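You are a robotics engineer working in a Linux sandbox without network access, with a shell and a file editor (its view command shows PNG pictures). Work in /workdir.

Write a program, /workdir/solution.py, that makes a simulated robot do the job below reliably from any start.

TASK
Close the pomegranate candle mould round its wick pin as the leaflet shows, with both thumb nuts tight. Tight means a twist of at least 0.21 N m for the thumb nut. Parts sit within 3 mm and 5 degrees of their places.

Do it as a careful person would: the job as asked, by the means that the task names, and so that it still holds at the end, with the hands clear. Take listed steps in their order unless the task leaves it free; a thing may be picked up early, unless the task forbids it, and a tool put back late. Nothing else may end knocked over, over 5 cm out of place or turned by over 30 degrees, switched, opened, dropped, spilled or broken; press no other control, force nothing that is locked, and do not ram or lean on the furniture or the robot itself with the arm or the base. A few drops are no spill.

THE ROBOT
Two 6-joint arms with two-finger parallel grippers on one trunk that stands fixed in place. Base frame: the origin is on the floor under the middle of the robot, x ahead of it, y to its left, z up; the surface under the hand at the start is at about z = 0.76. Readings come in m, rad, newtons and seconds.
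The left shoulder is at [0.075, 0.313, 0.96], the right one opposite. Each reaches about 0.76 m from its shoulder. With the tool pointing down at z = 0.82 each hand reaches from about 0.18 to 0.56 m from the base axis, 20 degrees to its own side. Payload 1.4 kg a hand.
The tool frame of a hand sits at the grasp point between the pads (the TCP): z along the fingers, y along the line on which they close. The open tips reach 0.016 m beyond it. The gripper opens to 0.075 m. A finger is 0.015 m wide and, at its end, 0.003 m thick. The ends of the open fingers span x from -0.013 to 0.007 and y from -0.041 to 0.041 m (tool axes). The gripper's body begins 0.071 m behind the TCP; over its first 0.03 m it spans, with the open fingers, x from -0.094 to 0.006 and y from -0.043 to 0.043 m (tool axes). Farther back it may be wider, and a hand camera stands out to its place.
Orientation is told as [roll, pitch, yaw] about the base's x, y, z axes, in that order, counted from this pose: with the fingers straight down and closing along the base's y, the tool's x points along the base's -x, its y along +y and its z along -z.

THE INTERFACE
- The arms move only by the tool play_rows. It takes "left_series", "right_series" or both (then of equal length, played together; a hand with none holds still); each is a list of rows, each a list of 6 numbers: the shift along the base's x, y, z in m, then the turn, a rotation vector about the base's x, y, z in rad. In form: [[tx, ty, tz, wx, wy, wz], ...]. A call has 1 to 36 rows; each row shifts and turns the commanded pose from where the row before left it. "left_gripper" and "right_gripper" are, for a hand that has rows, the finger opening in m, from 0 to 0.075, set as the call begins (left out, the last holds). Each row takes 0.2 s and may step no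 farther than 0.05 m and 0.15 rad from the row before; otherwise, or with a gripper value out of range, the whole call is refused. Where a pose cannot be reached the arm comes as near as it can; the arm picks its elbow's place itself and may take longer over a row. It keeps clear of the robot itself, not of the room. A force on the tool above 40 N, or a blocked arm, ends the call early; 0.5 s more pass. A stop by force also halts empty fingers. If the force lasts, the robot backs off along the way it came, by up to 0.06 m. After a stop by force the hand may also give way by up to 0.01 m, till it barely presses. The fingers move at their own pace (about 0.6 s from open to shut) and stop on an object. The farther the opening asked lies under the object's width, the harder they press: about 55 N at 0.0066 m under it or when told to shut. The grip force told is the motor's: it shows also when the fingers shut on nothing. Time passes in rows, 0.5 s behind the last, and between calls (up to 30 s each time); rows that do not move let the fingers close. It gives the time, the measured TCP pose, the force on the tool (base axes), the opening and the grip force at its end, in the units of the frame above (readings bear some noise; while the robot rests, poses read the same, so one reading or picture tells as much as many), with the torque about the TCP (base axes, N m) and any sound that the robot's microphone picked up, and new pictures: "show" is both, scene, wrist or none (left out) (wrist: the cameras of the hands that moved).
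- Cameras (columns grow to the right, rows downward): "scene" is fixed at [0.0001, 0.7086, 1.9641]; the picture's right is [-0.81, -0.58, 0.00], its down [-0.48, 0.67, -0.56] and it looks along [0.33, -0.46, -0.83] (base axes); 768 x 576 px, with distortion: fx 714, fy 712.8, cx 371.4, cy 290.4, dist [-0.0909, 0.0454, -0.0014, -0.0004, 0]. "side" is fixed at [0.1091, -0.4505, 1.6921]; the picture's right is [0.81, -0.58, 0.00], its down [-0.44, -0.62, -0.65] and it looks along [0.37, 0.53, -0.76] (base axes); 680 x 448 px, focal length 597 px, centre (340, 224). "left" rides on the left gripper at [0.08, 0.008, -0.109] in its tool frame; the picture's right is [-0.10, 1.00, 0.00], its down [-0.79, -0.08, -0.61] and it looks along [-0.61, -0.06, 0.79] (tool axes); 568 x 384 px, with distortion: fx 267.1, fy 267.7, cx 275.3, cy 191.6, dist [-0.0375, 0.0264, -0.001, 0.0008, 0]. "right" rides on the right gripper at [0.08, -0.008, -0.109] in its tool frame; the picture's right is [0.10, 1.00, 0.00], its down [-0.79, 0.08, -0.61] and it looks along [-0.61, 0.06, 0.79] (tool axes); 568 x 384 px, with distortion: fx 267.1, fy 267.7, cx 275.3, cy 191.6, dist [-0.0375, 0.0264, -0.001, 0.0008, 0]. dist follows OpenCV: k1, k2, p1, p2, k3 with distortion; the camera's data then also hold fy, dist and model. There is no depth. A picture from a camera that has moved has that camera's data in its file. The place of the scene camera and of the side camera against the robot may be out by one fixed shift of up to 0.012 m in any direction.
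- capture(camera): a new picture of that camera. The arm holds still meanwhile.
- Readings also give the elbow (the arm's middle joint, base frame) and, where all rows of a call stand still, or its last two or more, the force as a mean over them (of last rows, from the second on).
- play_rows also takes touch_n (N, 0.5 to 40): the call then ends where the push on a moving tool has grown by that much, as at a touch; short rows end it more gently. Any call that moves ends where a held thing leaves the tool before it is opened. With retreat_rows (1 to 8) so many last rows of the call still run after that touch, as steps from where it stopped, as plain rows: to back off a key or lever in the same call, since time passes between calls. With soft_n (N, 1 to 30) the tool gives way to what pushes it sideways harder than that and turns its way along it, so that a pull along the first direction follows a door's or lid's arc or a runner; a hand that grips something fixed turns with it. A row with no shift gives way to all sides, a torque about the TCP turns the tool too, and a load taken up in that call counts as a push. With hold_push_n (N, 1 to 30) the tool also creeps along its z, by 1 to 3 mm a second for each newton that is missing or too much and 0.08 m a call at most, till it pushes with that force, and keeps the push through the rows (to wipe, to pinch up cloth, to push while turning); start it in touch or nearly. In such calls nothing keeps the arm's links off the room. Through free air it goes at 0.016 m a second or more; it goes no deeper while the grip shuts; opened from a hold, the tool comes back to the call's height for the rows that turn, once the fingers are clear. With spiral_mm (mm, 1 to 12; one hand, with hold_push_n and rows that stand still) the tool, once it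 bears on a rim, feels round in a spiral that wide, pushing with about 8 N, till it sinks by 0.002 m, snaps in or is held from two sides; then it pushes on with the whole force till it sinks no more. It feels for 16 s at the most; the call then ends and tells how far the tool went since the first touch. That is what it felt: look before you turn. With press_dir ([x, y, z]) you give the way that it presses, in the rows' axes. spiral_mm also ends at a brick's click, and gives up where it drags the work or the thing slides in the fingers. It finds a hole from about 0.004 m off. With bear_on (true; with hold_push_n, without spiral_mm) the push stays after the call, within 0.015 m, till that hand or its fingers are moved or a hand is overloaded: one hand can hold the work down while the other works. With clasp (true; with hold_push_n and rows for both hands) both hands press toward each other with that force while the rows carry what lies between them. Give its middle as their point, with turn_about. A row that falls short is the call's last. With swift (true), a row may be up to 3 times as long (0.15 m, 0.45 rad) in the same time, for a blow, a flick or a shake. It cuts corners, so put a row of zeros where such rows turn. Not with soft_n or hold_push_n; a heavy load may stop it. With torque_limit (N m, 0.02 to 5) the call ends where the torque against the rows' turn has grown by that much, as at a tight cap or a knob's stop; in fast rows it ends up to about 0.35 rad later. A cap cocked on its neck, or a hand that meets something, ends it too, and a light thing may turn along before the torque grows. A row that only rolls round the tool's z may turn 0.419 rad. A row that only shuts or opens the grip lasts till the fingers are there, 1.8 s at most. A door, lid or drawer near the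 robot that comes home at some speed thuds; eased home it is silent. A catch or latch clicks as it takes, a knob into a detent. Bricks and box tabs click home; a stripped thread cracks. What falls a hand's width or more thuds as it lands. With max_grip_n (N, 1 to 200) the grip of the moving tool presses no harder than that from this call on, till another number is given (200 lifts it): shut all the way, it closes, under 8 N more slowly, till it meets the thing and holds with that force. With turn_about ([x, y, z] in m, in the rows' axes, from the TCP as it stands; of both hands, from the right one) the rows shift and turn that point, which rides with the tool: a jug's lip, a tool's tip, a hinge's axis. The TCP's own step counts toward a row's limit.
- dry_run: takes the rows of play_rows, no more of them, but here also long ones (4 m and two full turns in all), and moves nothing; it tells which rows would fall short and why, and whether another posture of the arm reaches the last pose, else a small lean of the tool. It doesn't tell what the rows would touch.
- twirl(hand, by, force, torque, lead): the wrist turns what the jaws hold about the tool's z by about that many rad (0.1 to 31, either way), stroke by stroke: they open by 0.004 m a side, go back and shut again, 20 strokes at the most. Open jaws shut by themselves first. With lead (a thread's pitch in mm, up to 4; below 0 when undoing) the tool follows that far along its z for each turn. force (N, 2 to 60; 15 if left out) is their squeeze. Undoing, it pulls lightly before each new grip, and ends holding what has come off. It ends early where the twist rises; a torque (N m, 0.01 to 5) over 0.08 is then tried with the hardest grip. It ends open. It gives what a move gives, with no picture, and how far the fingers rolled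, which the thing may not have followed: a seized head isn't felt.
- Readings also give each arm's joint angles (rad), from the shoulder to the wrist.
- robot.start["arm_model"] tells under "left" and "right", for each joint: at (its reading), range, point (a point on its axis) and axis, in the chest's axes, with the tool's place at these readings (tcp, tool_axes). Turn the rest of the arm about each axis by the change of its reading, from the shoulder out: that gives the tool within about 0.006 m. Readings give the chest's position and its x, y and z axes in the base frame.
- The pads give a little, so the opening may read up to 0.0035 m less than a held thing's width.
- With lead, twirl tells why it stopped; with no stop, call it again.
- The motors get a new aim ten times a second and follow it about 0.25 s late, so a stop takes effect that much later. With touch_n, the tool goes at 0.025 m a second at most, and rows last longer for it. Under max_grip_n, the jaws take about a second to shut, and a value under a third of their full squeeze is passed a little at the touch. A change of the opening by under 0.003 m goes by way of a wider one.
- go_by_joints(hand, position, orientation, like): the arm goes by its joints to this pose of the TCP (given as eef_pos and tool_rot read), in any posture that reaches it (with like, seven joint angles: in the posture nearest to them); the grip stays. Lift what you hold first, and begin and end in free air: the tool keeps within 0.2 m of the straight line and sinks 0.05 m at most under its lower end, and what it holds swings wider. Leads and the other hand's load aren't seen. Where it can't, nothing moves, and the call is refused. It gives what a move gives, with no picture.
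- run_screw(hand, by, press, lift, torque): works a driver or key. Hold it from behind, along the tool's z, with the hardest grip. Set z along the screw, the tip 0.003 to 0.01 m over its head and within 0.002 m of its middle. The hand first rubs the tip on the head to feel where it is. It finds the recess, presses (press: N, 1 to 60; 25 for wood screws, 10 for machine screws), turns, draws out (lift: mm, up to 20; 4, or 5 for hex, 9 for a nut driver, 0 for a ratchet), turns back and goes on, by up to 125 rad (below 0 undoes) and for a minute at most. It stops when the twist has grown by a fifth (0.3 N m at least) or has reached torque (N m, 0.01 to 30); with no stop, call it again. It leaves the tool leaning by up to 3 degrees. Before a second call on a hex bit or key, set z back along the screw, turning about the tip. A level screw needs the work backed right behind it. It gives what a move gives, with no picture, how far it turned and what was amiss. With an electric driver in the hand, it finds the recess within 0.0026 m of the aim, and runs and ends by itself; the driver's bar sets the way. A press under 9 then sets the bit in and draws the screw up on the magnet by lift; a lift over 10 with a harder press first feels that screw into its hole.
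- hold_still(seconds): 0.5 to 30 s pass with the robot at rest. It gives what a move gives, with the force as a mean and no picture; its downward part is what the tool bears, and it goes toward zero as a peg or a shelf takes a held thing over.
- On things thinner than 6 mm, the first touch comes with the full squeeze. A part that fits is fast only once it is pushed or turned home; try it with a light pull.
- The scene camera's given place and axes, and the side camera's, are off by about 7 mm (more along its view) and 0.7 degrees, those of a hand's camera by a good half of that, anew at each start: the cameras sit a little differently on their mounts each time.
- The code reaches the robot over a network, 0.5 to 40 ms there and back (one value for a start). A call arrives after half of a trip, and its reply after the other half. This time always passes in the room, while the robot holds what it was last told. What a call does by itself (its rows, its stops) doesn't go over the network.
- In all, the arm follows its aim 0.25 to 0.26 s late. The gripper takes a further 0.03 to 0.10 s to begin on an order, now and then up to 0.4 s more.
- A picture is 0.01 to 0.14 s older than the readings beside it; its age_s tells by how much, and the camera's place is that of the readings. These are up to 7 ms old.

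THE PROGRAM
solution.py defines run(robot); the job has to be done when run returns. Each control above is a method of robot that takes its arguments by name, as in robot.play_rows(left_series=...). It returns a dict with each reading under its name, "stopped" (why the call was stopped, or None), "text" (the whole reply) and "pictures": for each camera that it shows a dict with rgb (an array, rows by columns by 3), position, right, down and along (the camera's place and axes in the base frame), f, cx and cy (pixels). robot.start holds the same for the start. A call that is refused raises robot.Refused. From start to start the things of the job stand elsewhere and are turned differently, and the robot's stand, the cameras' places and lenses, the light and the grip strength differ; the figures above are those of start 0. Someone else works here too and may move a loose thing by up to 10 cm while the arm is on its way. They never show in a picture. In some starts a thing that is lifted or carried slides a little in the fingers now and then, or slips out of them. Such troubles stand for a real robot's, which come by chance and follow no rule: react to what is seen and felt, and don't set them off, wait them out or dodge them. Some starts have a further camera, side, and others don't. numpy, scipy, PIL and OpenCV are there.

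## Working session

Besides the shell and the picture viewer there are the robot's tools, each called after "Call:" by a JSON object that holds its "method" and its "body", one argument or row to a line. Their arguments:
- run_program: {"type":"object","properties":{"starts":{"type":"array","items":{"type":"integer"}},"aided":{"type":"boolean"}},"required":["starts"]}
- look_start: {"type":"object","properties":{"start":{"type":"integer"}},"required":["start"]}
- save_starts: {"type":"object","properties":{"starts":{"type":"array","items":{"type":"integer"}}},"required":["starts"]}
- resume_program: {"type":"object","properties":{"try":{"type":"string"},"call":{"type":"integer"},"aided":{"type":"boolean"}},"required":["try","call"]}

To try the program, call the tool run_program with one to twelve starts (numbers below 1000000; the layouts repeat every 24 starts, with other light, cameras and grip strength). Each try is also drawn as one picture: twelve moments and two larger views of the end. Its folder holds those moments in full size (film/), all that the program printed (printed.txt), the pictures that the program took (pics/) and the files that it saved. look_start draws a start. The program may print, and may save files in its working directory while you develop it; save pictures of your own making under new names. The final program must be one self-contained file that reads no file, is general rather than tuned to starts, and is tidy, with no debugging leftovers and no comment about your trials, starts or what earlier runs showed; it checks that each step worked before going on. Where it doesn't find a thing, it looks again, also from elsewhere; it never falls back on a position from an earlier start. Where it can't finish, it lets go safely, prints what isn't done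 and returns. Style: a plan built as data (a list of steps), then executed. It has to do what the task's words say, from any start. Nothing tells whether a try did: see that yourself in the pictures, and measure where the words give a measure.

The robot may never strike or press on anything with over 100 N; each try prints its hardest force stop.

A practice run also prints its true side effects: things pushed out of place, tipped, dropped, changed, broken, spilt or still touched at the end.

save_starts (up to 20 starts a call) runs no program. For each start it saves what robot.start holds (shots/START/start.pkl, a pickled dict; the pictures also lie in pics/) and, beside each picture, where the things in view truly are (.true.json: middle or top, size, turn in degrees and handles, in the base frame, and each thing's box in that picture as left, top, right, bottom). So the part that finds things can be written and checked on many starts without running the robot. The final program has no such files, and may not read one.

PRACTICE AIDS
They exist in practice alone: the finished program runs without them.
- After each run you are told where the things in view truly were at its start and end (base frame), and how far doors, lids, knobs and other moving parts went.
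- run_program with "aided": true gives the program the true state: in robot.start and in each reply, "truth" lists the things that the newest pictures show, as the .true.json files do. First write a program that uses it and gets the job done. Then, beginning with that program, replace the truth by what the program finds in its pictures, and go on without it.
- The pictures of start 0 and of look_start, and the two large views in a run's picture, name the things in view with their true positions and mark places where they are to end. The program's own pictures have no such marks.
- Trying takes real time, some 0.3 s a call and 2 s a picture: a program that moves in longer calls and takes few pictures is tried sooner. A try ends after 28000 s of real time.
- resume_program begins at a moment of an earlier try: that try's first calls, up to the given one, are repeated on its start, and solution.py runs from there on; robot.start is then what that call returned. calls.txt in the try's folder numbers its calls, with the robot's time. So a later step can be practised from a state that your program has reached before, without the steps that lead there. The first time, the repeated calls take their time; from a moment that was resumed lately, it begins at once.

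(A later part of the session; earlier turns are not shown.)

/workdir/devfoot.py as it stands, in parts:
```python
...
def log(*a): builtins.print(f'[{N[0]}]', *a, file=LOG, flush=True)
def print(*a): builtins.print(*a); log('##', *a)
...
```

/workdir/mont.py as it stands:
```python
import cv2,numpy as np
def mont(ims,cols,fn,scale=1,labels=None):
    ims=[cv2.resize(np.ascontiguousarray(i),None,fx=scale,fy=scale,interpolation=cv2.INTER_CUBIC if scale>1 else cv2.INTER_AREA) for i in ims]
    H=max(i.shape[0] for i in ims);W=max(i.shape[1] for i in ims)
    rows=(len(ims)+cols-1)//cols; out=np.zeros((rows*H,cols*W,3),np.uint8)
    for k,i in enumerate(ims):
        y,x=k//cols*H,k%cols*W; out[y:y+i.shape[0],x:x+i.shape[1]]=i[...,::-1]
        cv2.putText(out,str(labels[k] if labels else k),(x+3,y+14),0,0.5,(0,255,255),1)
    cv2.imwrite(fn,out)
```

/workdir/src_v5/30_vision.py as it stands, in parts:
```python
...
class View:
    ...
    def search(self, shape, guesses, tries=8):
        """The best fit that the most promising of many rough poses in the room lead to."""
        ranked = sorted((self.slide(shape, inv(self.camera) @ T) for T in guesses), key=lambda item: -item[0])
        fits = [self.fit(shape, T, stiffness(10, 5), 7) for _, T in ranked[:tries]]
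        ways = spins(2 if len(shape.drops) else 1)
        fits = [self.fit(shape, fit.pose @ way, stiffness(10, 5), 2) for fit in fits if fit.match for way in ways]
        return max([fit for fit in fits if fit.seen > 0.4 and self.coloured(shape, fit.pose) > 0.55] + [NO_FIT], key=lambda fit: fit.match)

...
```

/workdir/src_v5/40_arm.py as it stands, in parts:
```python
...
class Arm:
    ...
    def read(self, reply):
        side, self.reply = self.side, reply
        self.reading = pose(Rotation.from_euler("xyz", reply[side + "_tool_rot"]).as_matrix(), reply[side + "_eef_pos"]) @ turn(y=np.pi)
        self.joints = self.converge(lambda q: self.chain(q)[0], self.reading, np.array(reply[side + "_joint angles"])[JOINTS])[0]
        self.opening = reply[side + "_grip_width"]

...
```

```bash
cd /workdir; sed -n 185,240p runs/031_start98/log.txt; sed -n 325,365p runs/031_start98/log.txt; sed -n 605,660p runs/031_start98/log.txt; cat mo.py
```

```text
[205]     upper mou m0.73 s0.88 [-0.3 -0.   0.2 -0.2  0.2  0. ] sur1.1 err[-0.2 -3.4 -1.1] tilt 1.1/0
[206]   line z802.1 T lag[ 0.   1.2  0.3 -0.  -0.1  0.3] F[-0.4 -0.4  0.8] Tz0.00 w74.9 e129
[208]   line z794.5 T lag[-0.   0.4 -0.4  0.   0.1 -0. ] F[-0.8  0.2  1.1] Tz0.00 w74.9 e129
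[209]   grip w57.9
[210]   line z816.0  lag[-2.2 -1.2 -3.9  0.1  0.8 -0.1] F[ 0.1  1.7 -3. ] Tz-0.03 w57.9 e128
[213]  look r [ 438.2 -214.6  908.2]
[213]     held m0.72 [ 0.1  0.2 -0.7 -0.4 -0.2  0.2] w57.9 err[-0.7 -2.7  0.5] tilt 0.5/1
[216]  look r [415.1  49.7 909.5]
[216]     held m0.72 [-0.6  0.1  0.2 -0.1  0.   0.1] w57.9 err[ 2.7 -1.1  0.2] tilt 0.3/1
[216]     MISS clamp pla m0.00 s0.00 
[216]     MISS lower mou m0.00 s0.00 
[219]  look r [496.6  42.7 889.3]
[219]     held m0.71 [-0.5 -0.   3.1 -0.2 -4.1 -0. ] w58.0 err[ 5.  -1.7  0.8] tilt 3.6/3
[219]     MISS clamp pla m0.00 s0.00 
[219]     MISS lower mou m0.00 s0.00 
[219] ## To close the mould with the upper half: the mould isn't where it was.
[224]  look l [419.2  22.8 894.2]
[224]     clamp pla m0.77 s0.72 [ 0.1 -0.   1.9 -0.5 -0.2 -0.1] sur2.1 err[ 3.4 -1.4 -0.1] tilt 0.0/0
[224]     spot_plate True
[228]  look r [415.5  49.8 911. ]
[228]     held m0.69 [-0.5 -0.   3.1 -0.1 -4.1 -0. ] w58.0 err[ 3.1 -1.3 -0.3] tilt 0.6/1
[228]     MISS clamp pla m0.00 s0.00 
[228]     lower mou m0.86 s0.17 [-0.6  0.5  0.5  0.1  0.3 -0.3] sur0.8 err[ 3.5 -1.7  0.4] tilt 0.4/0
[232]   line z895.8 T lag[ 2.5  3.4  5.   0.4 -0.8  0.2] F[-3.5 -2.  -2. ] Tz-0.03 w58.0 e27
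[234]  look r [476.9  63.1 895.8]
[234]     held m0.72 [-0.5 -0.1  3.  -0.1 -4.1 -0.1] w58.0 err[ 1.1  0.1 -0.5] tilt 0.9/1
[234]     MISS clamp pla m0.00 s0.00 
[234]     MISS lower mou m0.00 s0.00 
[235]   line z878.1 T lag[-1.9 -2.2 -3.6 -0.1  0.3  0.1] F[ 4.9  3.5 -2.7] Tz-0.02 w58.0 e37
[237]   line z879.2 T lag[ 1.4  1.2  3.5  0.4 -0.4  0. ] F[-5.  -2.1 -2.1] Tz0.02 w58.0 e36
[238]   line z863.3  lag[-0.4 -0.4 -0.4 -0.1  0.4 -0.1] F[ 1.6  1.2 -1.8] Tz0.01 w58.0 e39
[238]  touch [0. 0.] [ 0.4 -0.7 27.6] entry 37
[239]   line z835.9  lag[-0.7  0.5  2.2 -0.   0.2 -0.2] F[-0.2 -0.1 -1.1] Tz-0.01 w58.0 e46
[245]  look r [474.1  35.3 895.3]
[245]     clamp pla m0.78 s0.53 [-0.1 -1.6  0.8  0.3 -0.1  0. ] sur1.8 err[ 2.5 -1.4 -0. ] tilt 0.0/0
[245]     upper mou m0.76 s0.90 [ 0.5 -0.7  0.3 -0.9  0.3  0.4] sur1.2 err[ 2.4 -1.7  0.4] tilt 0.8/0
[248]  look r [470.8  41.9 896.9]
[248]     clamp pla m0.63 s0.45 [ 1.5  2.2 -0.8  1.5  0.1 -0. ] sur1.9 err[ 2.5 -2.1 -0. ] tilt 0.0/0
[248]     upper mou m0.75 s1.00 [ 0.3  0.5 -0.4  1.2 -0.6 -0.4] sur2.6 err[ 2.3 -2.2  0.3] tilt 0.0/0
[248]  confirm upper mould half True (array([ 0.2, -0.2, 47.8]), 'tilt0.1')
[248] == STEP start the first thumb nut 545s
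[248]  grasp thumb nut right lean20 [-2.8 -1.6 21.9] (0, 0.045) 1.2s
[251]  look r [ 543.8 -109.1  850.8]
[251]     thumb nut m0.79 s1.00 [-1.1  1.5  0.6 -0.1 -0.3  0.5] sur0.8 err[-0.3 -4.6 -0.4] tilt 1.5/0
[252]   line z822.6 T lag[ 0.6  0.8  1.  -0.1 -0.1 -0. ] F[-1.8 -1.   1. ] Tz-0.02 w44.8 e63
[254]  look r [ 543.2 -108.1  822.5]
[254]     thumb nut m0.82 s1.00 [ 0.2  0.7 -1.3  0.5  0.8  1.2] sur1.1 err[ 0.  -4.4 -1.3] tilt 1.2/0
[255]   line z801.1 T lag[ 1.3 -0.4  0.4  0.1  0.   0.1] F[-2.5 -0.7 -0.1] Tz-0.02 w44.8 e65
[257]  look r [ 544.4 -109.1  801.1]
[257]     thumb nut m0.82 s1.00 [ 0.8 -1.2 -0.   0.8  0.2  1.1] sur3.9 err[ 0.4 -5.  -1.3] tilt 1.2/0
[258]   line z787.8 T lag[-0.3 -0.1  0.1 -0.1  0.2  0.1] F[-2.8 -0.9  1.1] Tz-0.01 w44.8 e66
[260]   line z780.9 T lag[ 0.5  0.2  0.2 -0.   0.   0. ] F[-0.1  0.4  1.3] Tz-0.02 w44.8 e67
[261]   grip w25.8
[262]   line z801.5  lag[-0.6  0.9 -4.1  0.2  0.1  0.2] F[-0.6 -0.7 -1.9] Tz0.01 w25.8 e65
[265]  look r [ 544.1 -108.5  906.8]
[265]     held m0.80 [-0.4 -0.1 -0.3 -0.2 -0.7  0.1] w25.8 err[-0.1 -4.4 -0.5] tilt 1.3/1
[363]     thumb nut m0.65 s1.00 [-0.3 -0.2  0.7  0.8 -0.3  1. ] sur1.4 err[-0.2  1.   1.2] tilt 61.8/62
[364]   line z804.6 T lag[-0.4  0.8  0.4  0.1 -0.1  0.1] F[ 0.9 -0.4  0.7] Tz0.01 w44.5 e101
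[366]  look r [271.4 -59.3 804.6]
[366]     thumb nut m0.58 s1.00 [-0.6 -0.6 -0.1 -2.   0.6  1.5] sur2.0 err[-0.   1.   1.4] tilt 62.0/62
[367]   line z791.9 T lag[-0.5  0.3  0.4  0.2 -0.1 -0.2] F[-0.1  0.   0.7] Tz0.07 w44.5 e103
[369]   line z784.2 T lag[-0.4 -0.3 -0.2 -0.3  0.3 -0.1] F[-1.3 -1.1  0.6] Tz-0.06 w44.5 e102
[370]   grip w25.8
[371]   line z806.3  lag[ 0.9  0.1 -3.2 -0.1  0.1 -0.1] F[ 0.2  0.9 -0.7] Tz-0.01 w25.8 e101
[374]  look r [273.  -60.6 904.1]
[374]     held m0.55 [-0.1 -0.1  0.2  0.1 -0.7 -0.1] w25.8 err[-0.2 -1.3  2.6] tilt 61.3/62
[377]  look r [522.8  51.8 935.8]
[377]     held m0.61 [ 1.8 -0.2  0.7  0.1  1.5 -0.1] w25.8 err[ 0.9 -4.  -0.9] tilt 3.5/1
[377]     MISS clamp pla m0.00 s0.00 
[377]     MISS upper mou m0.00 s0.00 
[380]  look r [410.5  96.4 933.7]
[380]     held m0.62 [ 1.9 -0.2  0.6  0.1  1.1 -0.1] w25.8 err[ 3.5 -3.5  0.9] tilt 3.0/1
[380]     MISS clamp pla m0.00 s0.00 
[380]     MISS upper mou m0.00 s0.00 
[380] ## To start the second thumb nut: the mould isn't where it was.
[384]  look l [421.1  22.5 892.5]
[384]     clamp pla m0.83 s0.95 [ 0.   0.   0.3 -0.5  0.2  0. ] sur1.2 err[ 2.3 -2.6 -0.3] tilt 0.0/0
[384]     spot_plate True
[388]  look r [522.3  51.8 940.5]
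[388]     held m0.58 [ 2.1  0.   0.2  0.   0.9 -0. ] w25.8 err[ 1.1 -5.2 -1.1] tilt 1.0/1
[388]     MISS clamp pla m0.00 s0.00 
[388]     MISS upper mou m0.00 s0.00 
[391]  look r [410.9  99.2 938.3]
[391]     held m0.61 [ 1.9 -0.2  0.6  0.1  1.1 -0.1] w25.8 err[ 2.9 -3.3  0.8] tilt 1.2/1
[391]     MISS clamp pla m0.00 s0.00 
[391]     MISS upper mou m0.00 s0.00 
[391] ## To start the second thumb nut: the mould isn't where it was.
[392]    STOP stopped in row 29 (right hand): the held thing left the tool; the commanded pose is now the measured one
[392]    TEXT heard: thud
[393] ## To start the second thumb nut: the thumb nut slipped out of the fingers.
[397]  look l [421.1  22.  892. ]
[397]     clamp pla m0.82 s0.95 [ 0.   0.   0.1 -0.5  0.2  0. ] sur1.1 err[ 2.1 -3.  -0.4] tilt 0.0/0
[397]     spot_plate True
[401]  look r [ 320.1 -336.2  921.6]
[401]     rec yellow [ 444.5 -330.1] pin0:0.00 thu0:0.58 thu62:0.60 thu90:0.58 thu180:0.70 0.4s
[401]     rec yellow [ 222.7 -594.1] pin0:0.00 thu0:0.34 thu62:0.32 thu90:0.30 thu180:0.27 0.3s
[404]  look r [ 452.5 -331.9  889.9]
[675]     upper mou m0.82 s0.85 [ 0.1  0.6  0.6  1.1 -0.  -0.2] sur2.5 err[ 1.9 -0.2 -0.8] tilt 0.4/0
[675]     thumb nut m0.77 s1.00 [ 0.9 -0.5  0.3  0.5  0.  -2.5] sur0.8 err[ 2.2  0.3 -1.1] tilt 0.3/0
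[678]  look r [475.5  -4.1 892.9]
[678]     clamp pla m0.86 s0.35 [ 1.4 -0.7 -1.   0.1 -0.2 -0.4] sur1.7 err[ 1.8 -0.2 -1.4] tilt 0.0/0
[678]     upper mou m0.77 s1.00 [ 0.3  0.6  0.9  0.9 -0.4 -0.3] sur2.8 err[ 1.8 -0.6 -0.7] tilt 0.3/0
[678]     thumb nut m0.76 s1.00 [ 0.2 -0.7  0.9 -0.6  0.1  1.1] sur0.8 err[ 2.  -0.3 -0.8] tilt 0.2/0
[678]  confirm thumb nut True (array([46.5, -0.2, 77.9]), 'tilt0.2')
[678] == STEP tighten the second thumb nut 1736s
[678]  stroke left 15 lean10
[682]  look l [469.2  84.9 905.4]
[682]     clamp pla m0.88 s0.37 [-0.   1.5 -0.5  0.5 -0.7 -0.5] sur1.0 err[ 3.   0.3 -2.3] tilt 0.0/0
[682]     upper mou m0.76 s0.86 [ 0.2 -0.2  1.3 -0.2 -0.9 -0.3] sur1.4 err[ 2.8  0.2 -1.1] tilt 0.3/0
[682]     MISS thumb nut m0.14 s1.00 sur1.3
[683]   line z887.1 T lag[-1.  -0.2  0.9  0.1  0.4  0.3] F[ 0.1 -0.4  0.3] Tz-0.01 w37.4 e58
[685]  look l [468.9  86.1 887.1]
[685]     clamp pla m0.88 s0.39 [ 0.5 -0.2  0.4  0.3 -0.5 -0.1] sur0.8 err[ 2.9  0.6 -1.7] tilt 0.0/0
[685]     upper mou m0.74 s0.88 [ 0.2  0.2  0.4  0.3 -0.2 -0.2] sur1.2 err[ 2.7  0.1 -1. ] tilt 0.3/0
[685]     MISS thumb nut m0.12 s1.00 sur4.5
[686]   line z873.7 T lag[-0.2 -0.1 -0.6 -0.1 -0.   0.4] F[ 4.  -1.9 -0.3] Tz0.02 w37.4 e61
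[688]   line z868.7 T lag[ 0.9 -0.9  2.3 -0.2 -0.5 -0. ] F[-0.4  0.1  1.1] Tz0.00 w37.4 e63
[689]   grip w0.0
[689] ## To tighten the second thumb nut: the fingers missed the thumb nut.
[694]  look l [423.4 112.8 920.2]
[694]     rec yellow [498.7 223.9] pin0:0.00 thu0:0.33 thu62:0.56 thu90:0.32 thu180:0.00 0.4s
[697]  look l [507.2 224.6 892.9]
[697]     rec yellow [495.5 224.3] pin0:0.00 thu0:0.41 thu62:0.61 thu90:0.39 thu180:0.00 0.3s
[700]  look l [506.2 226.7 890.4]
[700]     rec yellow [495.7 226.4] pin0:0.00 thu0:0.34 thu62:0.61 thu90:0.38 thu180:0.29 0.4s
[703]  look l [505.9 220.3 891.7]
[703]     rec yellow [495.7 224.7] pin0:0.00 thu0:0.48 thu62:0.66 thu90:0.35 thu180:0.00 0.3s
[703]     thumb nut m0.66 s1.00 [-0.  0. -0.  0.  0.  0.] sur0.0 err[ 2.7  0.2 -0.9] tilt 62.2/62
[703]  grasp thumb nut left lean45 [-6.7  0.  19.7] (0, 0.045) 0.6s
[706]  look l [496.2 229.4 856.3]
[706]     thumb nut m0.60 s1.00 [ 2.3 -0.1 -1.1 -1.7 -3.4  0.3] sur1.6 err[ 2.5 -0.2 -1.7] tilt 60.0/62
[707]   line z831.7 T lag[-0.3 -0.5  1.3 -0.7  0.3 -0.1] F[-1.2  0.3  0.3] Tz0.00 w45.0 e86
[709]  look l [493.6 228.4 831.6]
[709]     thumb nut m0.64 s1.00 [ 1.2 -0.1 -1.6  0.2 -1.1 -1.3] sur2.6 err[ 2.8 -0.9 -2.9] tilt 59.5/62
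[710]   line z809.4 T lag[ 0.3  0.6  0.1 -0.3  0.   0.1] F[-2.1  0.9  0.2] Tz0.02 w45.0 e88
[712]  look l [494.4 228.6 809.4]
[712]     thumb nut m0.55 s1.00 [-1.8  0.1 -0.  -0.3  0.7 -0.4] sur1.3 err[ 2.6 -1.  -2.6] tilt 59.8/62
[713]   line z795.9 T lag[ 0.1 -0.2 -0.6  0.6 -0.3 -0. ] F[ 0.5 -0.5  0.4] Tz-0.04 w45.0 e90
[715]   line z790.0 T lag[-0.4  0.9  0.5  0.3  0.2  0.3] F[-0.3  0.3  0.8] Tz0.01 w45.0 e90
[716]   grip w26.5
[717]   line z811.3  lag[ 0.7  0.3 -3.3  0.3  0.2  0.2] F[ 0.5  0.1 -1.6] Tz-0.05 w26.5 e88
[720]  look l [495.4 228.5 905. ]
[720]     held m0.69 [-0.3  0.  -0.7  0.1  0.1 -0.1] w26.5 err[ 2.8 -0.3 -1.2] tilt 59.6/62
[723]  look l [427.8 131.1 902.4]
[723]     held m0.65 [-0.8 -0.   0.1  0.  -1.  -0. ] w26.5 err[4.6 1.5 1.4] tilt 0.8/2
[723]     clamp pla m0.67 s0.32 [ 0.6  0.8  2.   0.5 -0.5  0.1] sur1.2 err[ 2.9  0.6 -1.2] tilt 0.0/0
[723]     upper mou m0.66 s0.78 [ 0.3  1.2  0.9  0.6 -0.3  0.6] sur2.8 err[ 3.1  0.2 -0.6] tilt 0.3/0
[726]   line z881.5 T lag[-1.4 -0.2 -0.6  0.1  0.1  0. ] F[0.  0.2 0.1] Tz0.00 w26.5 e84
[728]  look l [464.   83.  881.5]
[728]     held m0.66 [-1.2  0.   0.9  0.1 -1.1 -0.1] w26.5 err[ 4.4 -0.1  0.4] tilt 0.2/3
[728]     clamp pla m0.57 s0.22 [ 1.2 -0.3  0.7  0.1 -0.2  0.1] sur1.1 err[ 3.2  0.6 -1.2] tilt 0.0/0
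[728]     upper mou m0.70 s0.89 [ 1.3 -2.3  1.5  0.2 -0.6 -1.2] sur3.6 err[ 3.2 -0.1 -0.4] tilt 0.3/0
[729]   line z874.7 T lag[ 0.8  0.3  1.  -0.   0.1  0.4] F[0.1 0.  0. ] Tz-0.03 w26.5 e85
import sys,glob,cv2
from mont import mont
run=sorted(glob.glob('runs/'+sys.argv[1]+'*'),key=len)[0]; fs=sorted(glob.glob(run+'/o*.jpg'))
sel=[f for f in fs if len(sys.argv)<5 or any(k in f.split('/')[-1] for k in sys.argv[4:])]
mont([cv2.imread(f)[...,::-1] for f in sel],int(sys.argv[2]),'v/a.png',float(sys.argv[3]),[f.split('/')[-1][:-4] for f in sel])
```

```bash
cd /workdir; python3 mo.py 031_start98 3 0.45 216 219 228 234 377 380 388 391 685 2>&1 | tail -3
```

```text
(no output)
```

View /workdir/v/a.png

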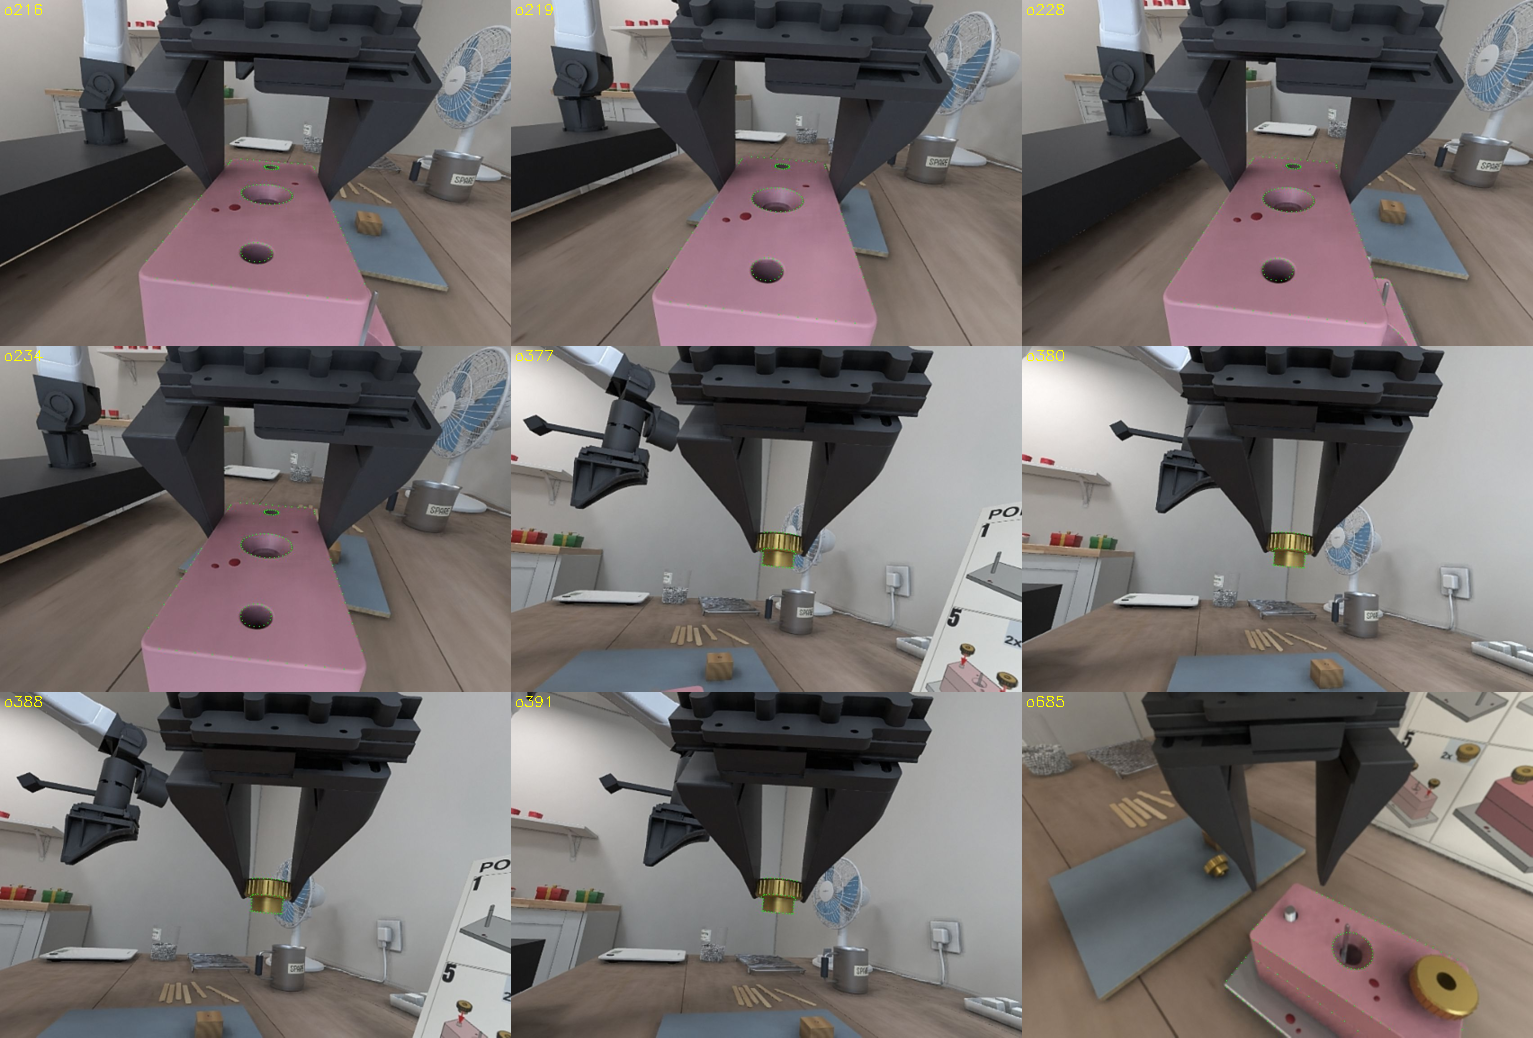

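```bash
cd /workdir; grep -n "STEP" runs/031_start98/log.txt; awk -F'[][]' '$2>=420 && $2<=480' runs/031_start98/log.txt | head -90
```

```text
2:[0] == STEP measure the left hand 0s
5:[1] == STEP measure the right hand 4s
8:[2] == STEP get the left arm's bearings 6s
23:[21] == STEP get the right arm's bearings 60s
38:[40] == STEP find the parts 99s
70:[85] == STEP put the lower half over the studs 178s
106:[125] == STEP stand the wick pin in the lower half 278s
176:[196] == STEP close the mould with the upper half 400s
225:[248] == STEP start the first thumb nut 545s
259:[286] == STEP start the second thumb nut 638s
515:[557] == STEP tighten the first thumb nut 1301s
612:[678] == STEP tighten the second thumb nut 1736s
769:[864] == STEP make sure that the first thumb nut is still tight 2110s
811:[901] == STEP leave the wick pin upright 2166s
849:[940] == STEP take the hands away 2212s
[420]   grip w26.3
[421]   line z802.2  lag[ 0.   1.8 -3.1  0.9  0.   0. ] F[ 0.4 -0.8 -2. ] Tz0.00 w26.3 e110
[424]  look r [ 447.1 -333.7  907.5]
[424]     held m0.32 [0. 0. 0. 0. 0. 0.] w26.3 err[-2.5 -3.6 -8.8] tilt 1.6/179
[427]  look r [413.2 106.1 908.2]
[427]     held m0.34 [0. 0. 0. 0. 0. 0.] w26.3 err[ 3.1 -3.  -7. ] tilt 0.6/179
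[427]     clamp pla m0.70 s0.28 [ 0.3  1.2  0.8 -0.2 -0.3  0.6] sur1.3 err[ 2.9 -1.8 -0.3] tilt 0.0/0
[427]     upper mou m0.72 s0.48 [-0.4  0.7 -1.9  0.4  0.2 -0.4] sur2.1 err[ 3.  -1.9  0.1] tilt 0.1/0
[430]   line z885.2 T lag[-1.   0.2 -2.2 -0.   0.3  0.1] F[ 2.   1.7 -0.6] Tz-0.04 w26.3 e50
[432]  look r [468.5  82.4 885.1]
[432]     held m0.34 [0. 0. 0. 0. 0. 0.] w26.2 err[ 0.6 -2.9 -6.3] tilt 0.4/180
[432]     clamp pla m0.78 s0.31 [-0.3 -0.6  1.7  0.2 -0.8  0.4] sur3.2 err[ 2.9 -1.6 -0.3] tilt 0.0/0
[432]     upper mou m0.72 s0.75 [ 0.4 -0.9  0.3 -0.7 -0.1  0.3] sur2.3 err[ 2.9 -1.8  0.2] tilt 0.0/0
[433]   line z878.1 T lag[ 0.6 -0.8 -0.5 -0.   0.3 -0. ] F[ 2.   2.1 -0.5] Tz-0.03 w26.2 e51
[435]   line z872.2 T lag[-0.9  1.  -0.4  0.2 -0.   0.2] F[ 1.8  3.  -0.2] Tz0.00 w26.2 e53
[436]   line z864.2  lag[-1.1  0.5 -0.4  0.2 -0.   0.2] F[2.6 1.2 0.5] Tz-0.01 w26.2 e55
[436]  touch [0. 0.] [-1.   0.7  1.6] entry 7
[437]   line z865.1  lag[-0.6  2.   0.5 -0.4 -0.2  0.7] F[-0.9 -2.4 -1. ] Tz0.05 w26.2 e42
[438]   line z874.3  lag[-0.1  2.9  1.7 -0.1 -0.4  0.7] F[-5.2 -6.2 -1.8] Tz-0.01 w26.2 e39
[440]   line z878.7  lag[ 0.7  3.2  2.1 -0.1 -0.6  0.7] F[ 0.7  0.5 -0.1] Tz0.03 w26.2 e38
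[442]   line z880.3  lag[ 0.3  2.5 -0.3 -0.2 -0.3  0.6] F[-0.1 -0.7 -1.1] Tz-0.01 w26.2 e37
[444]   line z870.1  lag[-0.7  1.4  0.5 -0.6  0.   0.6] F[2.3 2.7 0. ] Tz-0.01 w26.2 e39
[444]  resists False
[445]   line z873.2  lag[ 0.   1.4  0.6  0.2 -0.8 -0.1] F[ 2.   2.1 -1.3] Tz-0.05 w26.2 e54
[446]   line z889.0  lag[ 1.2  1.8 -0.6  0.4 -1.  -0.1] F[ 0.2 -0.4 -1.4] Tz-0.04 w26.2 e51
[448]  look r [470.6  84.3 889. ]
[448]     held m0.34 [0. 0. 0. 0. 0. 0.] w26.2 err[ 3.9 -3.8 -7.3] tilt 1.1/179
[448]     clamp pla m0.78 s0.29 [ 1.4  1.8  0.2  0.1 -0.5  0.3] sur4.2 err[ 2.9 -1.3 -0.3] tilt 0.0/0
[448]     upper mou m0.72 s0.69 [ 1.8 -0.2  0.5 -0.8 -0.2 -0.3] sur4.7 err[ 2.9 -1.6  0.1] tilt 0.1/0
[449]   line z880.4 T lag[-0.7 -0.6  1.8 -0.1  0.1  0.2] F[-3.1 -2.4 -1.8] Tz0.00 w26.2 e50
[451]   line z873.0 T lag[-0.9 -0.3  0.4 -0.2  0.3  0.2] F[-0.7 -0.2  0.5] Tz0.01 w26.2 e51
[452]   line z863.4  lag[-1.8 -1.2 -1.2 -0.4  0.5  0.2] F[1.6 2.  0.4] Tz-0.01 w26.2 e53
[452]  touch [2. 0.] [-1.2  0.7  0.8] entry 7
[453]   line z865.1  lag[-1.2  2.5  0.5  0.6  0.3  0.4] F[-3.2 -4.4 -1.8] Tz0.04 w26.2 e41
[454]   line z873.0  lag[-0.7  1.7  0.4  0.6  0.3  0.4] F[-2.7 -3.4 -1.1] Tz-0.03 w26.2 e39
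[456]   line z877.0  lag[0.4 2.5 0.4 0.7 0.2 0.4] F[-4.1 -4.1 -0.8] Tz0.03 w26.2 e37
[458]   line z879.5  lag[-1.1  1.7 -1.1  0.4  0.4  0.4] F[1.1 1.1 0.9] Tz0.04 w26.2 e36
[460]   line z867.1  lag[-1.7 -0.5 -2.5  0.1  0.7  0.4] F[2.4 3.7 0.1] Tz0.00 w26.2 e40
[460]  resists False
[461]   line z873.3  lag[-0.5  1.2  0.7  0.1 -0.   0. ] F[0.4 0.1 0.4] Tz-0.02 w26.2 e51
[462]   line z885.4  lag[-0.2  0.2 -4.2 -0.1  0.2 -0. ] F[ 1.6  2.4 -1.2] Tz0.00 w26.2 e49
[464]  look r [469.3  82.9 885.5]
[464]     held m0.33 [0. 0. 0. 0. 0. 0.] w26.2 err[ 2.3 -3.4 -6.8] tilt 0.2/180
[464]     clamp pla m0.81 s0.31 [ 0.1  0.9  0.6 -0.1 -0.6  0.1] sur2.2 err[ 2.9 -1.1 -0.3] tilt 0.0/0
[464]     upper mou m0.71 s0.76 [ 0.8 -0.2  0.4 -0.4  0.2 -0.1] sur2.3 err[ 2.8 -1.5  0.1] tilt 0.2/0
[465]   line z880.9 T lag[-0.9 -0.5  2.2 -0.4  0.5  0. ] F[ 1.7  2.2 -0.1] Tz0.03 w26.2 e51
[467]   line z871.9 T lag[-0.7 -0.  -0.8  0.1  0.   0.2] F[-2.5 -0.3 -1.5] Tz0.01 w26.2 e54
[468]   line z865.5  lag[ 0.4 -0.4  0.9  0.3 -0.2 -0.1] F[1.9 1.  0.3] Tz-0.01 w26.2 e56
[468]  touch [-2.  0.] [-0.6 -2.1  2.9] entry 7
[469]   line z867.0  lag[-0.1  3.   2.4  0.2 -0.4  0.8] F[-3.1 -4.7 -0.9] Tz-0.02 w26.2 e44
[470]   line z875.0  lag[ 0.9  2.8  2.4  0.2 -0.4  0.7] F[-2.2 -2.9 -1.9] Tz0.00 w26.2 e41
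[472]   line z878.4  lag[ 0.   2.4  1.8  0.1 -0.4  0.8] F[-4.1 -4.7 -1. ] Tz0.06 w26.2 e41
[474]   line z882.2  lag[ 0.1  2.5  1.6  0.2 -0.4  0.8] F[-2.7 -3.8 -0.9] Tz0.03 w26.2 e40
[476]   line z869.6  lag[-0.7  1.2 -0.1 -0.3  0.   0.7] F[4.1 4.8 0.3] Tz0.00 w26.2 e42
[476]  resists False
[477]   line z872.6  lag[ 0.6 -0.  -0.1  0.5 -0.5 -0.2] F[ 0.9  0.3 -0.7] Tz-0.03 w26.2 e55
[478]   line z891.3  lag[ 1.3  0.6  1.7  0.7 -0.6 -0. ] F[-3.2 -4.1 -1.1] Tz-0.01 w26.2 e50
[480]  look r [470.8  83.6 891.3]
[480]     held m0.34 [0. 0. 0. 0. 0. 0.] w26.2 err[ 2.  -2.5 -8. ] tilt 0.9/179
[480]     clamp pla m0.74 s0.29 [-0.2 -0.2 -0.1  0.2 -0.4  0.2] sur1.9 err[ 2.9 -1.1 -0.2] tilt 0.0/0
[480]     upper mou m0.71 s0.69 [-0.2 -1.  -0.5 -0.6  0.  -0. ] sur3.2 err[ 2.8 -1.5  0. ] tilt 0.3/0
```

```bash
cd /workdir; awk -F'[][]' '$2>=395 && $2<=420' runs/031_start98/log.txt; awk -F'[][]' '$2>=520 && $2<=562' runs/031_start98/log.txt | grep -v "  line"; python3 mo.py 031_start98 3 0.45 401 404 407 410 413 416 424 427 432
```

```text
[397]  look l [421.1  22.  892. ]
[397]     clamp pla m0.82 s0.95 [ 0.   0.   0.1 -0.5  0.2  0. ] sur1.1 err[ 2.1 -3.  -0.4] tilt 0.0/0
[397]     spot_plate True
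[401]  look r [ 320.1 -336.2  921.6]
[401]     rec yellow [ 444.5 -330.1] pin0:0.00 thu0:0.58 thu62:0.60 thu90:0.58 thu180:0.70 0.4s
[401]     rec yellow [ 222.7 -594.1] pin0:0.00 thu0:0.34 thu62:0.32 thu90:0.30 thu180:0.27 0.3s
[404]  look r [ 452.5 -331.9  889.9]
[404]     rec yellow [ 444.6 -332.4] pin0:0.00 thu0:0.70 thu62:0.64 thu90:0.48 thu180:0.66 0.3s
[407]  look r [ 450.7 -326.9  890.3]
[407]     rec yellow [ 445.7 -333.7] pin0:0.00 thu0:0.67 thu62:0.62 thu90:0.50 thu180:0.67 0.3s
[407]     thumb nut m0.67 s1.00 [ 0.   0.   0.  -6.6  4.7  0.3] sur1.8 err[  3.5  -1.3 -23.1] tilt 3.6/180
[407]  grasp thumb nut right lean30 [-2.4 -4.1 21.2] (0, 0.045) 0.9s
[410]  look r [ 450.7 -333.5  832.6]
[410]     thumb nut m0.48 s1.00 [-5.7 -6.  13.5 -1.9 -2.2  0.1] sur3.6 err[ -0.7  -4.4 -11.7] tilt 3.9/180
[411]   line z817.0 T lag[-0.3  1.5 -1.9  0.5  0.   0.1] F[ 2.3 -0.1 -0.1] Tz0.02 w44.7 e107
[413]  look r [ 445.7 -334.2  817. ]
[413]     thumb nut m0.54 s1.00 [-0.  -1.   2.7  2.4 -2.8  0.1] sur3.2 err[  1.   -3.3 -10.3] tilt 2.5/180
[414]   line z801.7 T lag[-0.  -1.5  1.6 -0.5  0.1 -0.1] F[-0.9  0.   0.4] Tz0.02 w44.7 e110
[416]  look r [ 447.5 -336.5  801.7]
[416]     thumb nut m0.48 s1.00 [-1.5 -2.6  1.4 -0.3  0.9 -0. ] sur1.9 err[  0.6  -4.  -10.1] tilt 2.4/180
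[417]   line z787.4 T lag[ 0.5 -0.3  0.1 -0.3 -0.5 -0.1] F[-0.9  0.6  0.3] Tz-0.04 w44.7 e111
[419]   line z783.2 T lag[ 0.4  1.5  3.   0.6  0.1 -0.1] F[-3.8 -0.4  9.1] Tz-0.05 w44.7 e111
[420]   grip w26.3
[524]  resists False
[528]  look r [470.7  85.3 886.6]
[528]     held m0.32 [0. 0. 0. 0. 0. 0.] w25.7 err[ 2.9 -3.1 -6.8] tilt 0.2/180
[528]     clamp pla m0.77 s0.31 [ 0.5  1.   0.3 -0.  -0.4  0.1] sur2.4 err[ 3.  -0.9 -0.3] tilt 0.0/0
[528]     upper mou m0.71 s0.75 [ 0.7 -0.1  0.4 -0.6  0.  -0.2] sur2.6 err[ 2.8 -1.3 -0.1] tilt 0.5/0
[532]  touch [-3.5  0. ] [-1.4 -2.6  4.7] entry 7
[540]  resists False
[544]  look r [471.1  84.5 890.6]
[544]     held m0.34 [0. 0. 0. 0. 0. 0.] w25.7 err[ 2.5 -1.7 -7.7] tilt 0.9/179
[544]     clamp pla m0.72 s0.29 [-0.4  0.3  0.3  0.2 -0.4  0.2] sur1.6 err[ 2.9 -0.9 -0.3] tilt 0.0/0
[544]     upper mou m0.71 s0.70 [-0.1 -0.4  0.  -0.3 -0.  -0. ] sur1.2 err[ 2.8 -1.4 -0.1] tilt 0.5/0
[548]  touch [2. 2.] [-1.3  2.   0.3] entry 7
[554]  resists True
[557] == STEP tighten the first thumb nut 1301s
[557]  stroke right 15 lean35
[560]  look r [485.7 -10.7 902.9]
[560]     clamp pla m0.82 s0.54 [-4.   0.8 -1.7  0.2  0.3  0.3] sur1.8 err[ 3.2  1.1 -1.3] tilt 0.0/0
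[560]     upper mou m0.71 s0.97 [ 0.5  0.   1.1  0.7  0.4 -0.2] sur2.1 err[ 2.8  0.1 -0.5] tilt 0.5/0
[560]     thumb nut m0.76 s1.00 [-1.3 -1.7  0.4  0.9 -0.7  1.2] sur2.1 err[ 2.8 -1.1  0.1] tilt 1.2/0
```

View /workdir/v/a.png

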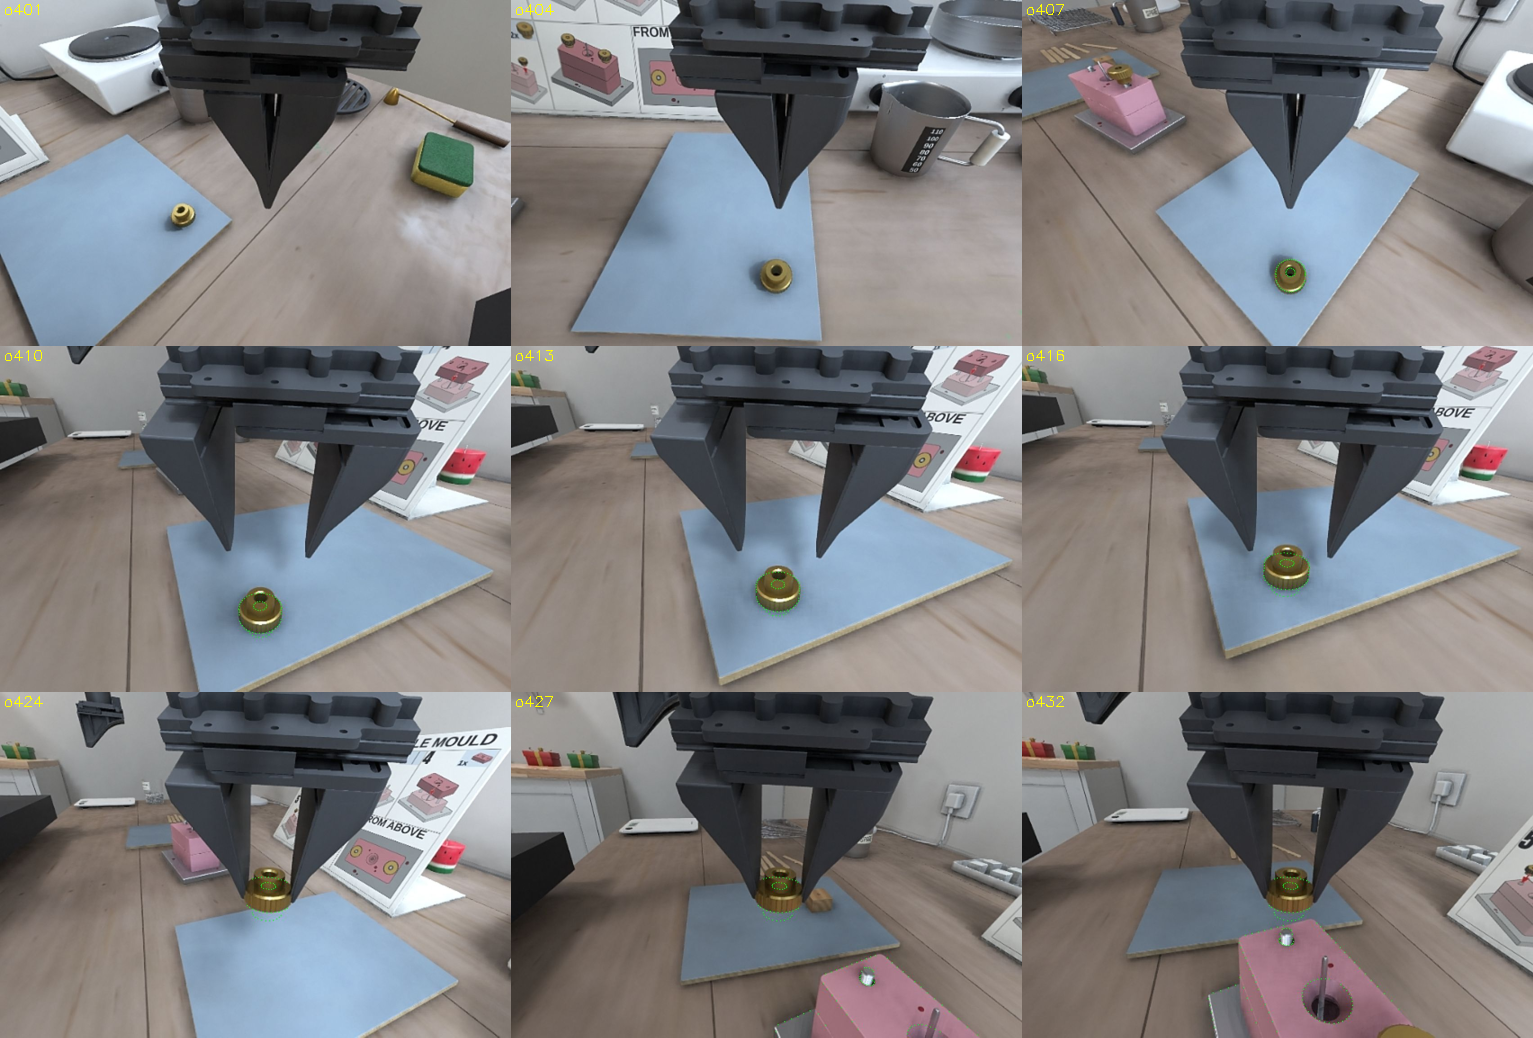

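```bash
cd /workdir; cat > h1.py <<'E'
import glob,re,numpy as np
from collections import defaultdict
H=defaultdict(list); first=defaultdict(list); T=defaultdict(list)
for f in sorted(glob.glob('runs/02[5-9]*/log.txt')+glob.glob('runs/03*/log.txt')):
    name=None;new=False
    for l in open(f):
        m=re.search(r' grasp (\w+ \w+)',l)
        if m: name=m[1]; new=True
        m=re.search(r'held m([\d.]+)',l)
        if m and name:
            H[name].append(float(m[1]))
            if new: first[name].append((float(m[1]),f.split('/')[1],l.split(']')[0][1:],l.strip().split('tilt')[-1])); new=False
for k in H:
    print(k,len(H[k]),np.percentile(H[k],[0,1,2,5,10,25,50]).round(2)); print('   ',sorted(first[k])[:9])
E
python3 h1.py; grep -h "rec yellow" runs/03*/log.txt runs/029*/log.txt | wc -l; ls runs | cut -d_ -f1 | uniq -c | tail -12
```

```text
lower mould 139 [0.11 0.13 0.14 0.51 0.72 0.75 0.77]
    [(0.11, '029_start28', '90', ' 1.6/5'), (0.13, '030_start4', '83', ' 13.9/3'), (0.14, '030_start28', '87', ' 14.9/9'), (0.14, '031_start100', '84', ' 15.6/5'), (0.15, '026_start28', '90', ' 3.7/5'), (0.26, '029_start4', '85', ' 1.8/3'), (0.3, '026_start4', '87', ' 6.2/3'), (0.69, '031_start106', '101', ' 1.2/1'), (0.7, '031_start105', '100', ' 0.6/0')]
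wick pin 176 [0.   0.   0.   0.   0.   0.46 0.72]
    [(0.0, '030_start1', '402', ' 89.3/90'), (0.0, '030_start1', '574', ' 100.5/79'), (0.0, '030_start4', '471', ' 93.7/90'), (0.62, '031_start112', '140', ' 2.3/3'), (0.66, '030_start3', '124', ' 1.0/2'), (0.67, '031_start96', '125', ' 0.8/2'), (0.68, '030_start12', '123', ' 0.6/2'), (0.68, '031_start102', '134', ' 1.8/2'), (0.69, '026_start6', '134', ' 1.4/2')]
upper mould 80 [0.25 0.44 0.52 0.56 0.58 0.66 0.7 ]
    [(0.25, '031_start102', '230', ' 4.7/1'), (0.49, '031_start96', '171', ' 1.5/2'), (0.58, '026_start9', '277', ' 0.7/1'), (0.6, '026_start21', '180', ' 1.0/1'), (0.6, '031_start105', '185', ' 0.9/1'), (0.64, '031_start97', '208', ' 1.1/0'), (0.66, '026_start16', '239', ' 6.8/7'), (0.67, '031_start112', '186', ' 6.6/7'), (0.68, '026_start28', '207', ' 0.5/1')]
thumb nut 157 [0.19 0.32 0.33 0.34 0.61 0.7  0.74]
    [(0.19, '031_start102', '306', ' 9.0/5'), (0.32, '031_start98', '424', ' 1.6/179'), (0.55, '031_start98', '374', ' 61.3/62'), (0.6, '031_start103', '290', ' 0.9/0'), (0.6, '031_start98', '333', ' 178.7/179'), (0.65, '031_start109', '363', ' 1.6/0'), (0.69, '026_start2', '464', ' 1.8/0'), (0.69, '026_start7', '227', ' 1.3/1'), (0.69, '031_start98', '720', ' 59.6/62')]
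400
      1 020
      1 021
     12 022
     12 023
      1 024
      1 025
     12 026
      1 027
      1 028
      8 029
     12 030
     12 031
```

```bash
cd /workdir; cat > h2.py <<'E'
import glob,re,numpy as np
rows=[]
for f in sorted(glob.glob('runs/02[5-9]*/log.txt')+glob.glob('runs/03*/log.txt')):
    L=open(f).read().split('\n')
    for a,b in zip(L,L[1:]):
        if ' rec ' in a and 'sur' in b and 'MISS' not in b:
            v=sorted([(float(s),k) for k,s in re.findall(r'(\w+):([\d.]+)',a)],reverse=True)
            rows.append((round(v[0][0]-v[1][0],2),v[0],v[1],f.split('/')[1],b.split(']')[0],b.split('tilt')[-1]))
rows.sort()
for r in rows[:25]: print(r)
for k in ('thu','pin','low','upp'): print(k,np.percentile([r[0] for r in rows if r[1][1].startswith(k)],[0,10,25,50,75,100]))
E
python3 h2.py
```

```text
(0.0, (0.67, 'thu180'), (0.67, 'thu0'), '031_start98', '[407', ' 3.6/180')
(0.05, (0.62, 'thu180'), (0.57, 'thu62'), '031_start98', '[316', ' 177.0/180')
(0.16, (0.72, 'thu0'), (0.56, 'thu62'), '026_start4', '[65', ' 1.5/0')
(0.16, (0.72, 'thu0'), (0.56, 'thu62'), '026_start9', '[359', ' 1.4/0')
(0.16, (0.74, 'thu0'), (0.58, 'thu90'), '026_start23', '[55', ' 1.3/0')
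(0.17, (0.74, 'thu0'), (0.57, 'thu62'), '031_start103', '[60', ' 1.8/0')
(0.17, (0.75, 'thu0'), (0.58, 'thu62'), '026_start11', '[317', ' 0.7/0')
(0.17, (0.75, 'thu0'), (0.58, 'thu62'), '029_start4', '[62', ' 1.7/0')
(0.17, (0.78, 'thu0'), (0.61, 'thu62'), '031_start107', '[339', ' 0.7/0')
(0.18, (0.66, 'thu62'), (0.48, 'thu0'), '031_start98', '[703', ' 62.2/62')
(0.18, (0.72, 'thu0'), (0.54, 'thu62'), '031_start102', '[323', ' 0.4/0')
(0.18, (0.74, 'thu0'), (0.56, 'thu62'), '029_start7', '[63', ' 2.9/0')
(0.18, (0.75, 'thu0'), (0.57, 'thu62'), '026_start21', '[287', ' 1.9/0')
(0.18, (0.75, 'thu0'), (0.57, 'thu62'), '030_start4', '[65', ' 2.3/0')
(0.18, (0.78, 'thu0'), (0.6, 'thu62'), '030_start12', '[66', ' 2.1/0')
(0.19, (0.72, 'thu0'), (0.53, 'thu62'), '031_start119', '[334', ' 0.5/0')
(0.19, (0.72, 'thu0'), (0.53, 'thu90'), '026_start23', '[292', ' 1.3/0')
(0.19, (0.73, 'thu0'), (0.54, 'thu62'), '031_start100', '[62', ' 2.5/0')
(0.19, (0.75, 'thu0'), (0.56, 'thu62'), '030_start7', '[60', ' 1.9/0')
(0.19, (0.76, 'thu0'), (0.57, 'thu62'), '026_start6', '[290', ' 0.4/0')
(0.19, (0.76, 'thu0'), (0.57, 'thu62'), '026_start7', '[63', ' 2.9/0')
(0.19, (0.77, 'thu0'), (0.58, 'thu62'), '026_start21', '[63', ' 1.3/0')
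(0.19, (0.77, 'thu0'), (0.58, 'thu62'), '030_start10', '[63', ' 1.8/0')
(0.19, (0.77, 'thu0'), (0.58, 'thu62'), '030_start28', '[69', ' 1.0/0')
(0.19, (0.78, 'thu0'), (0.59, 'thu62'), '029_start28', '[69', ' 0.4/0')
thu [0.   0.18 0.2  0.22 0.24 0.49]
pin [0.3    0.373  0.4775 0.58   0.82   0.84  ]
low [0.26 0.28 0.29 0.3  0.31 0.46]
upp [0.19 0.21 0.21 0.23 0.34 0.44]
```

```bash
cd /workdir; awk -F'[][]' '$2>=544 && $2<=557' runs/031_start98/log.txt; grep -n "thud" runs/031_start98/log.txt; cat > h3.py <<'E'
import glob,re,numpy as np
for f in sorted(glob.glob('runs/02[69]*/log.txt')+glob.glob('runs/031*/log.txt')):
    L=open(f).read().split('\n'); out=[]
    for i,l in enumerate(L):
        if ' resists ' in l:
            j=i-2; zs=[]
            while 'line' in L[j] : zs.append(float(re.search(r'z([\d.]+)',L[j])[1])); j-=1
            zs=zs[::-1]
            out.append(l.split()[-1][0]+str(np.round(np.diff(zs),1)))
    print(f.split('/')[1],*out[:7])
E
python3 h3.py
```

```text
[544]  look r [471.1  84.5 890.6]
[544]     held m0.34 [0. 0. 0. 0. 0. 0.] w25.7 err[ 2.5 -1.7 -7.7] tilt 0.9/179
[544]     clamp pla m0.72 s0.29 [-0.4  0.3  0.3  0.2 -0.4  0.2] sur1.6 err[ 2.9 -0.9 -0.3] tilt 0.0/0
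[544]     upper mou m0.71 s0.70 [-0.1 -0.4  0.  -0.3 -0.  -0. ] sur1.2 err[ 2.8 -1.4 -0.1] tilt 0.5/0
[545]   line z881.5 T lag[-1.2 -1.2  2.9 -0.1  0.1  0.5] F[0.4 0.1 0.7] Tz-0.01 w25.7 e50
[547]   line z872.0 T lag[ 0.9  0.5 -0.6  0.   0.2  0.2] F[-2.6 -2.8 -0.3] Tz0.01 w25.7 e51
[548]   line z863.0  lag[-0.3 -0.7 -1.6 -0.2  0.5  0.2] F[2.3 1.4 0.2] Tz0.00 w25.7 e53
[548]  touch [2. 2.] [-1.3  2.   0.3] entry 7
[549]   line z863.4  lag[-0.4  1.3 -1.2  0.4 -0.   0.3] F[ 2.4  1.4 -1. ] Tz0.02 w25.7 e42
[550]   line z873.0  lag[ 1.3  2.2  0.4  0.5 -0.2  0.1] F[-3.4 -4.7  0. ] Tz0.01 w25.7 e38
[552]   line z872.2  lag[-0.3  0.7 -4.4  0.1  0.1  0.2] F[ 1.6  1.8 -1. ] Tz0.00 w25.7 e38
[554]   line z866.5  lag[-0.7 -0.  -3.1 -0.1  0.3  0.2] F[ 2.9  3.4 -0.8] Tz0.03 w25.7 e40
[554]  resists True
[557] == STEP tighten the first thumb nut 1301s
[557]  stroke right 15 lean35
277:[304]    TEXT heard: thud
357:[392]    TEXT heard: thud
026_start1
026_start10 T[2.  1.3] T[1.7 1.1]
026_start11 T[1.2 0.6] T[1.3 0.6]
026_start16 T[1.8 1.2] T[2.3 0.5]
026_start2 T[1.9 0.8] T[1.7 0.6]
026_start21 T[1.8 1. ] T[1.7 0.6]
026_start23 T[1.9 1. ] T[1.5 0.9]
026_start28 T[1.6 1. ] T[1.7 0.9]
026_start4
026_start6 T[1.5 0.7] T[1.9 0.9]
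026_start7 T[1.6 0.8] T[1.9 0.5]
026_start9 T[1.5 0.9] T[1.8 1.2]
029_start1
029_start13
029_start14
029_start2
029_start28
029_start4
029_start7
029_start8
031_start100 T[1.9 0.7] T[2.  0.5]
031_start102 T[1.8 1. ] T[1.7 0.8]
031_start103 T[1.7 1. ] T[1.6 1. ]
031_start105 T[1.9 1.2] T[1.5 1.2]
031_start106 T[1.7 1.3] T[1.6 1.2]
031_start107 T[1.7 0.5] T[1.2 1.1]
031_start109 T[1.8 0.6] T[1.5 0.8]
031_start112 T[1.3 1.2] T[1.6 1.1]
031_start119 T[2.3 0.5] T[1.4 1.2]
031_start96 T[1.5 1.3] T[2.2 0.7]
031_start97 T[1.1 1. ] T[1.5 0.7]
031_start98 T[1.7 1.2] F[9.2 4.4 1.6] F[7.9 4.  2.5] F[8.  3.4 3.8] F[8.3 3.3 4. ] F[6.4 4.5 2.7] F[5.7 6.  4.3]
```

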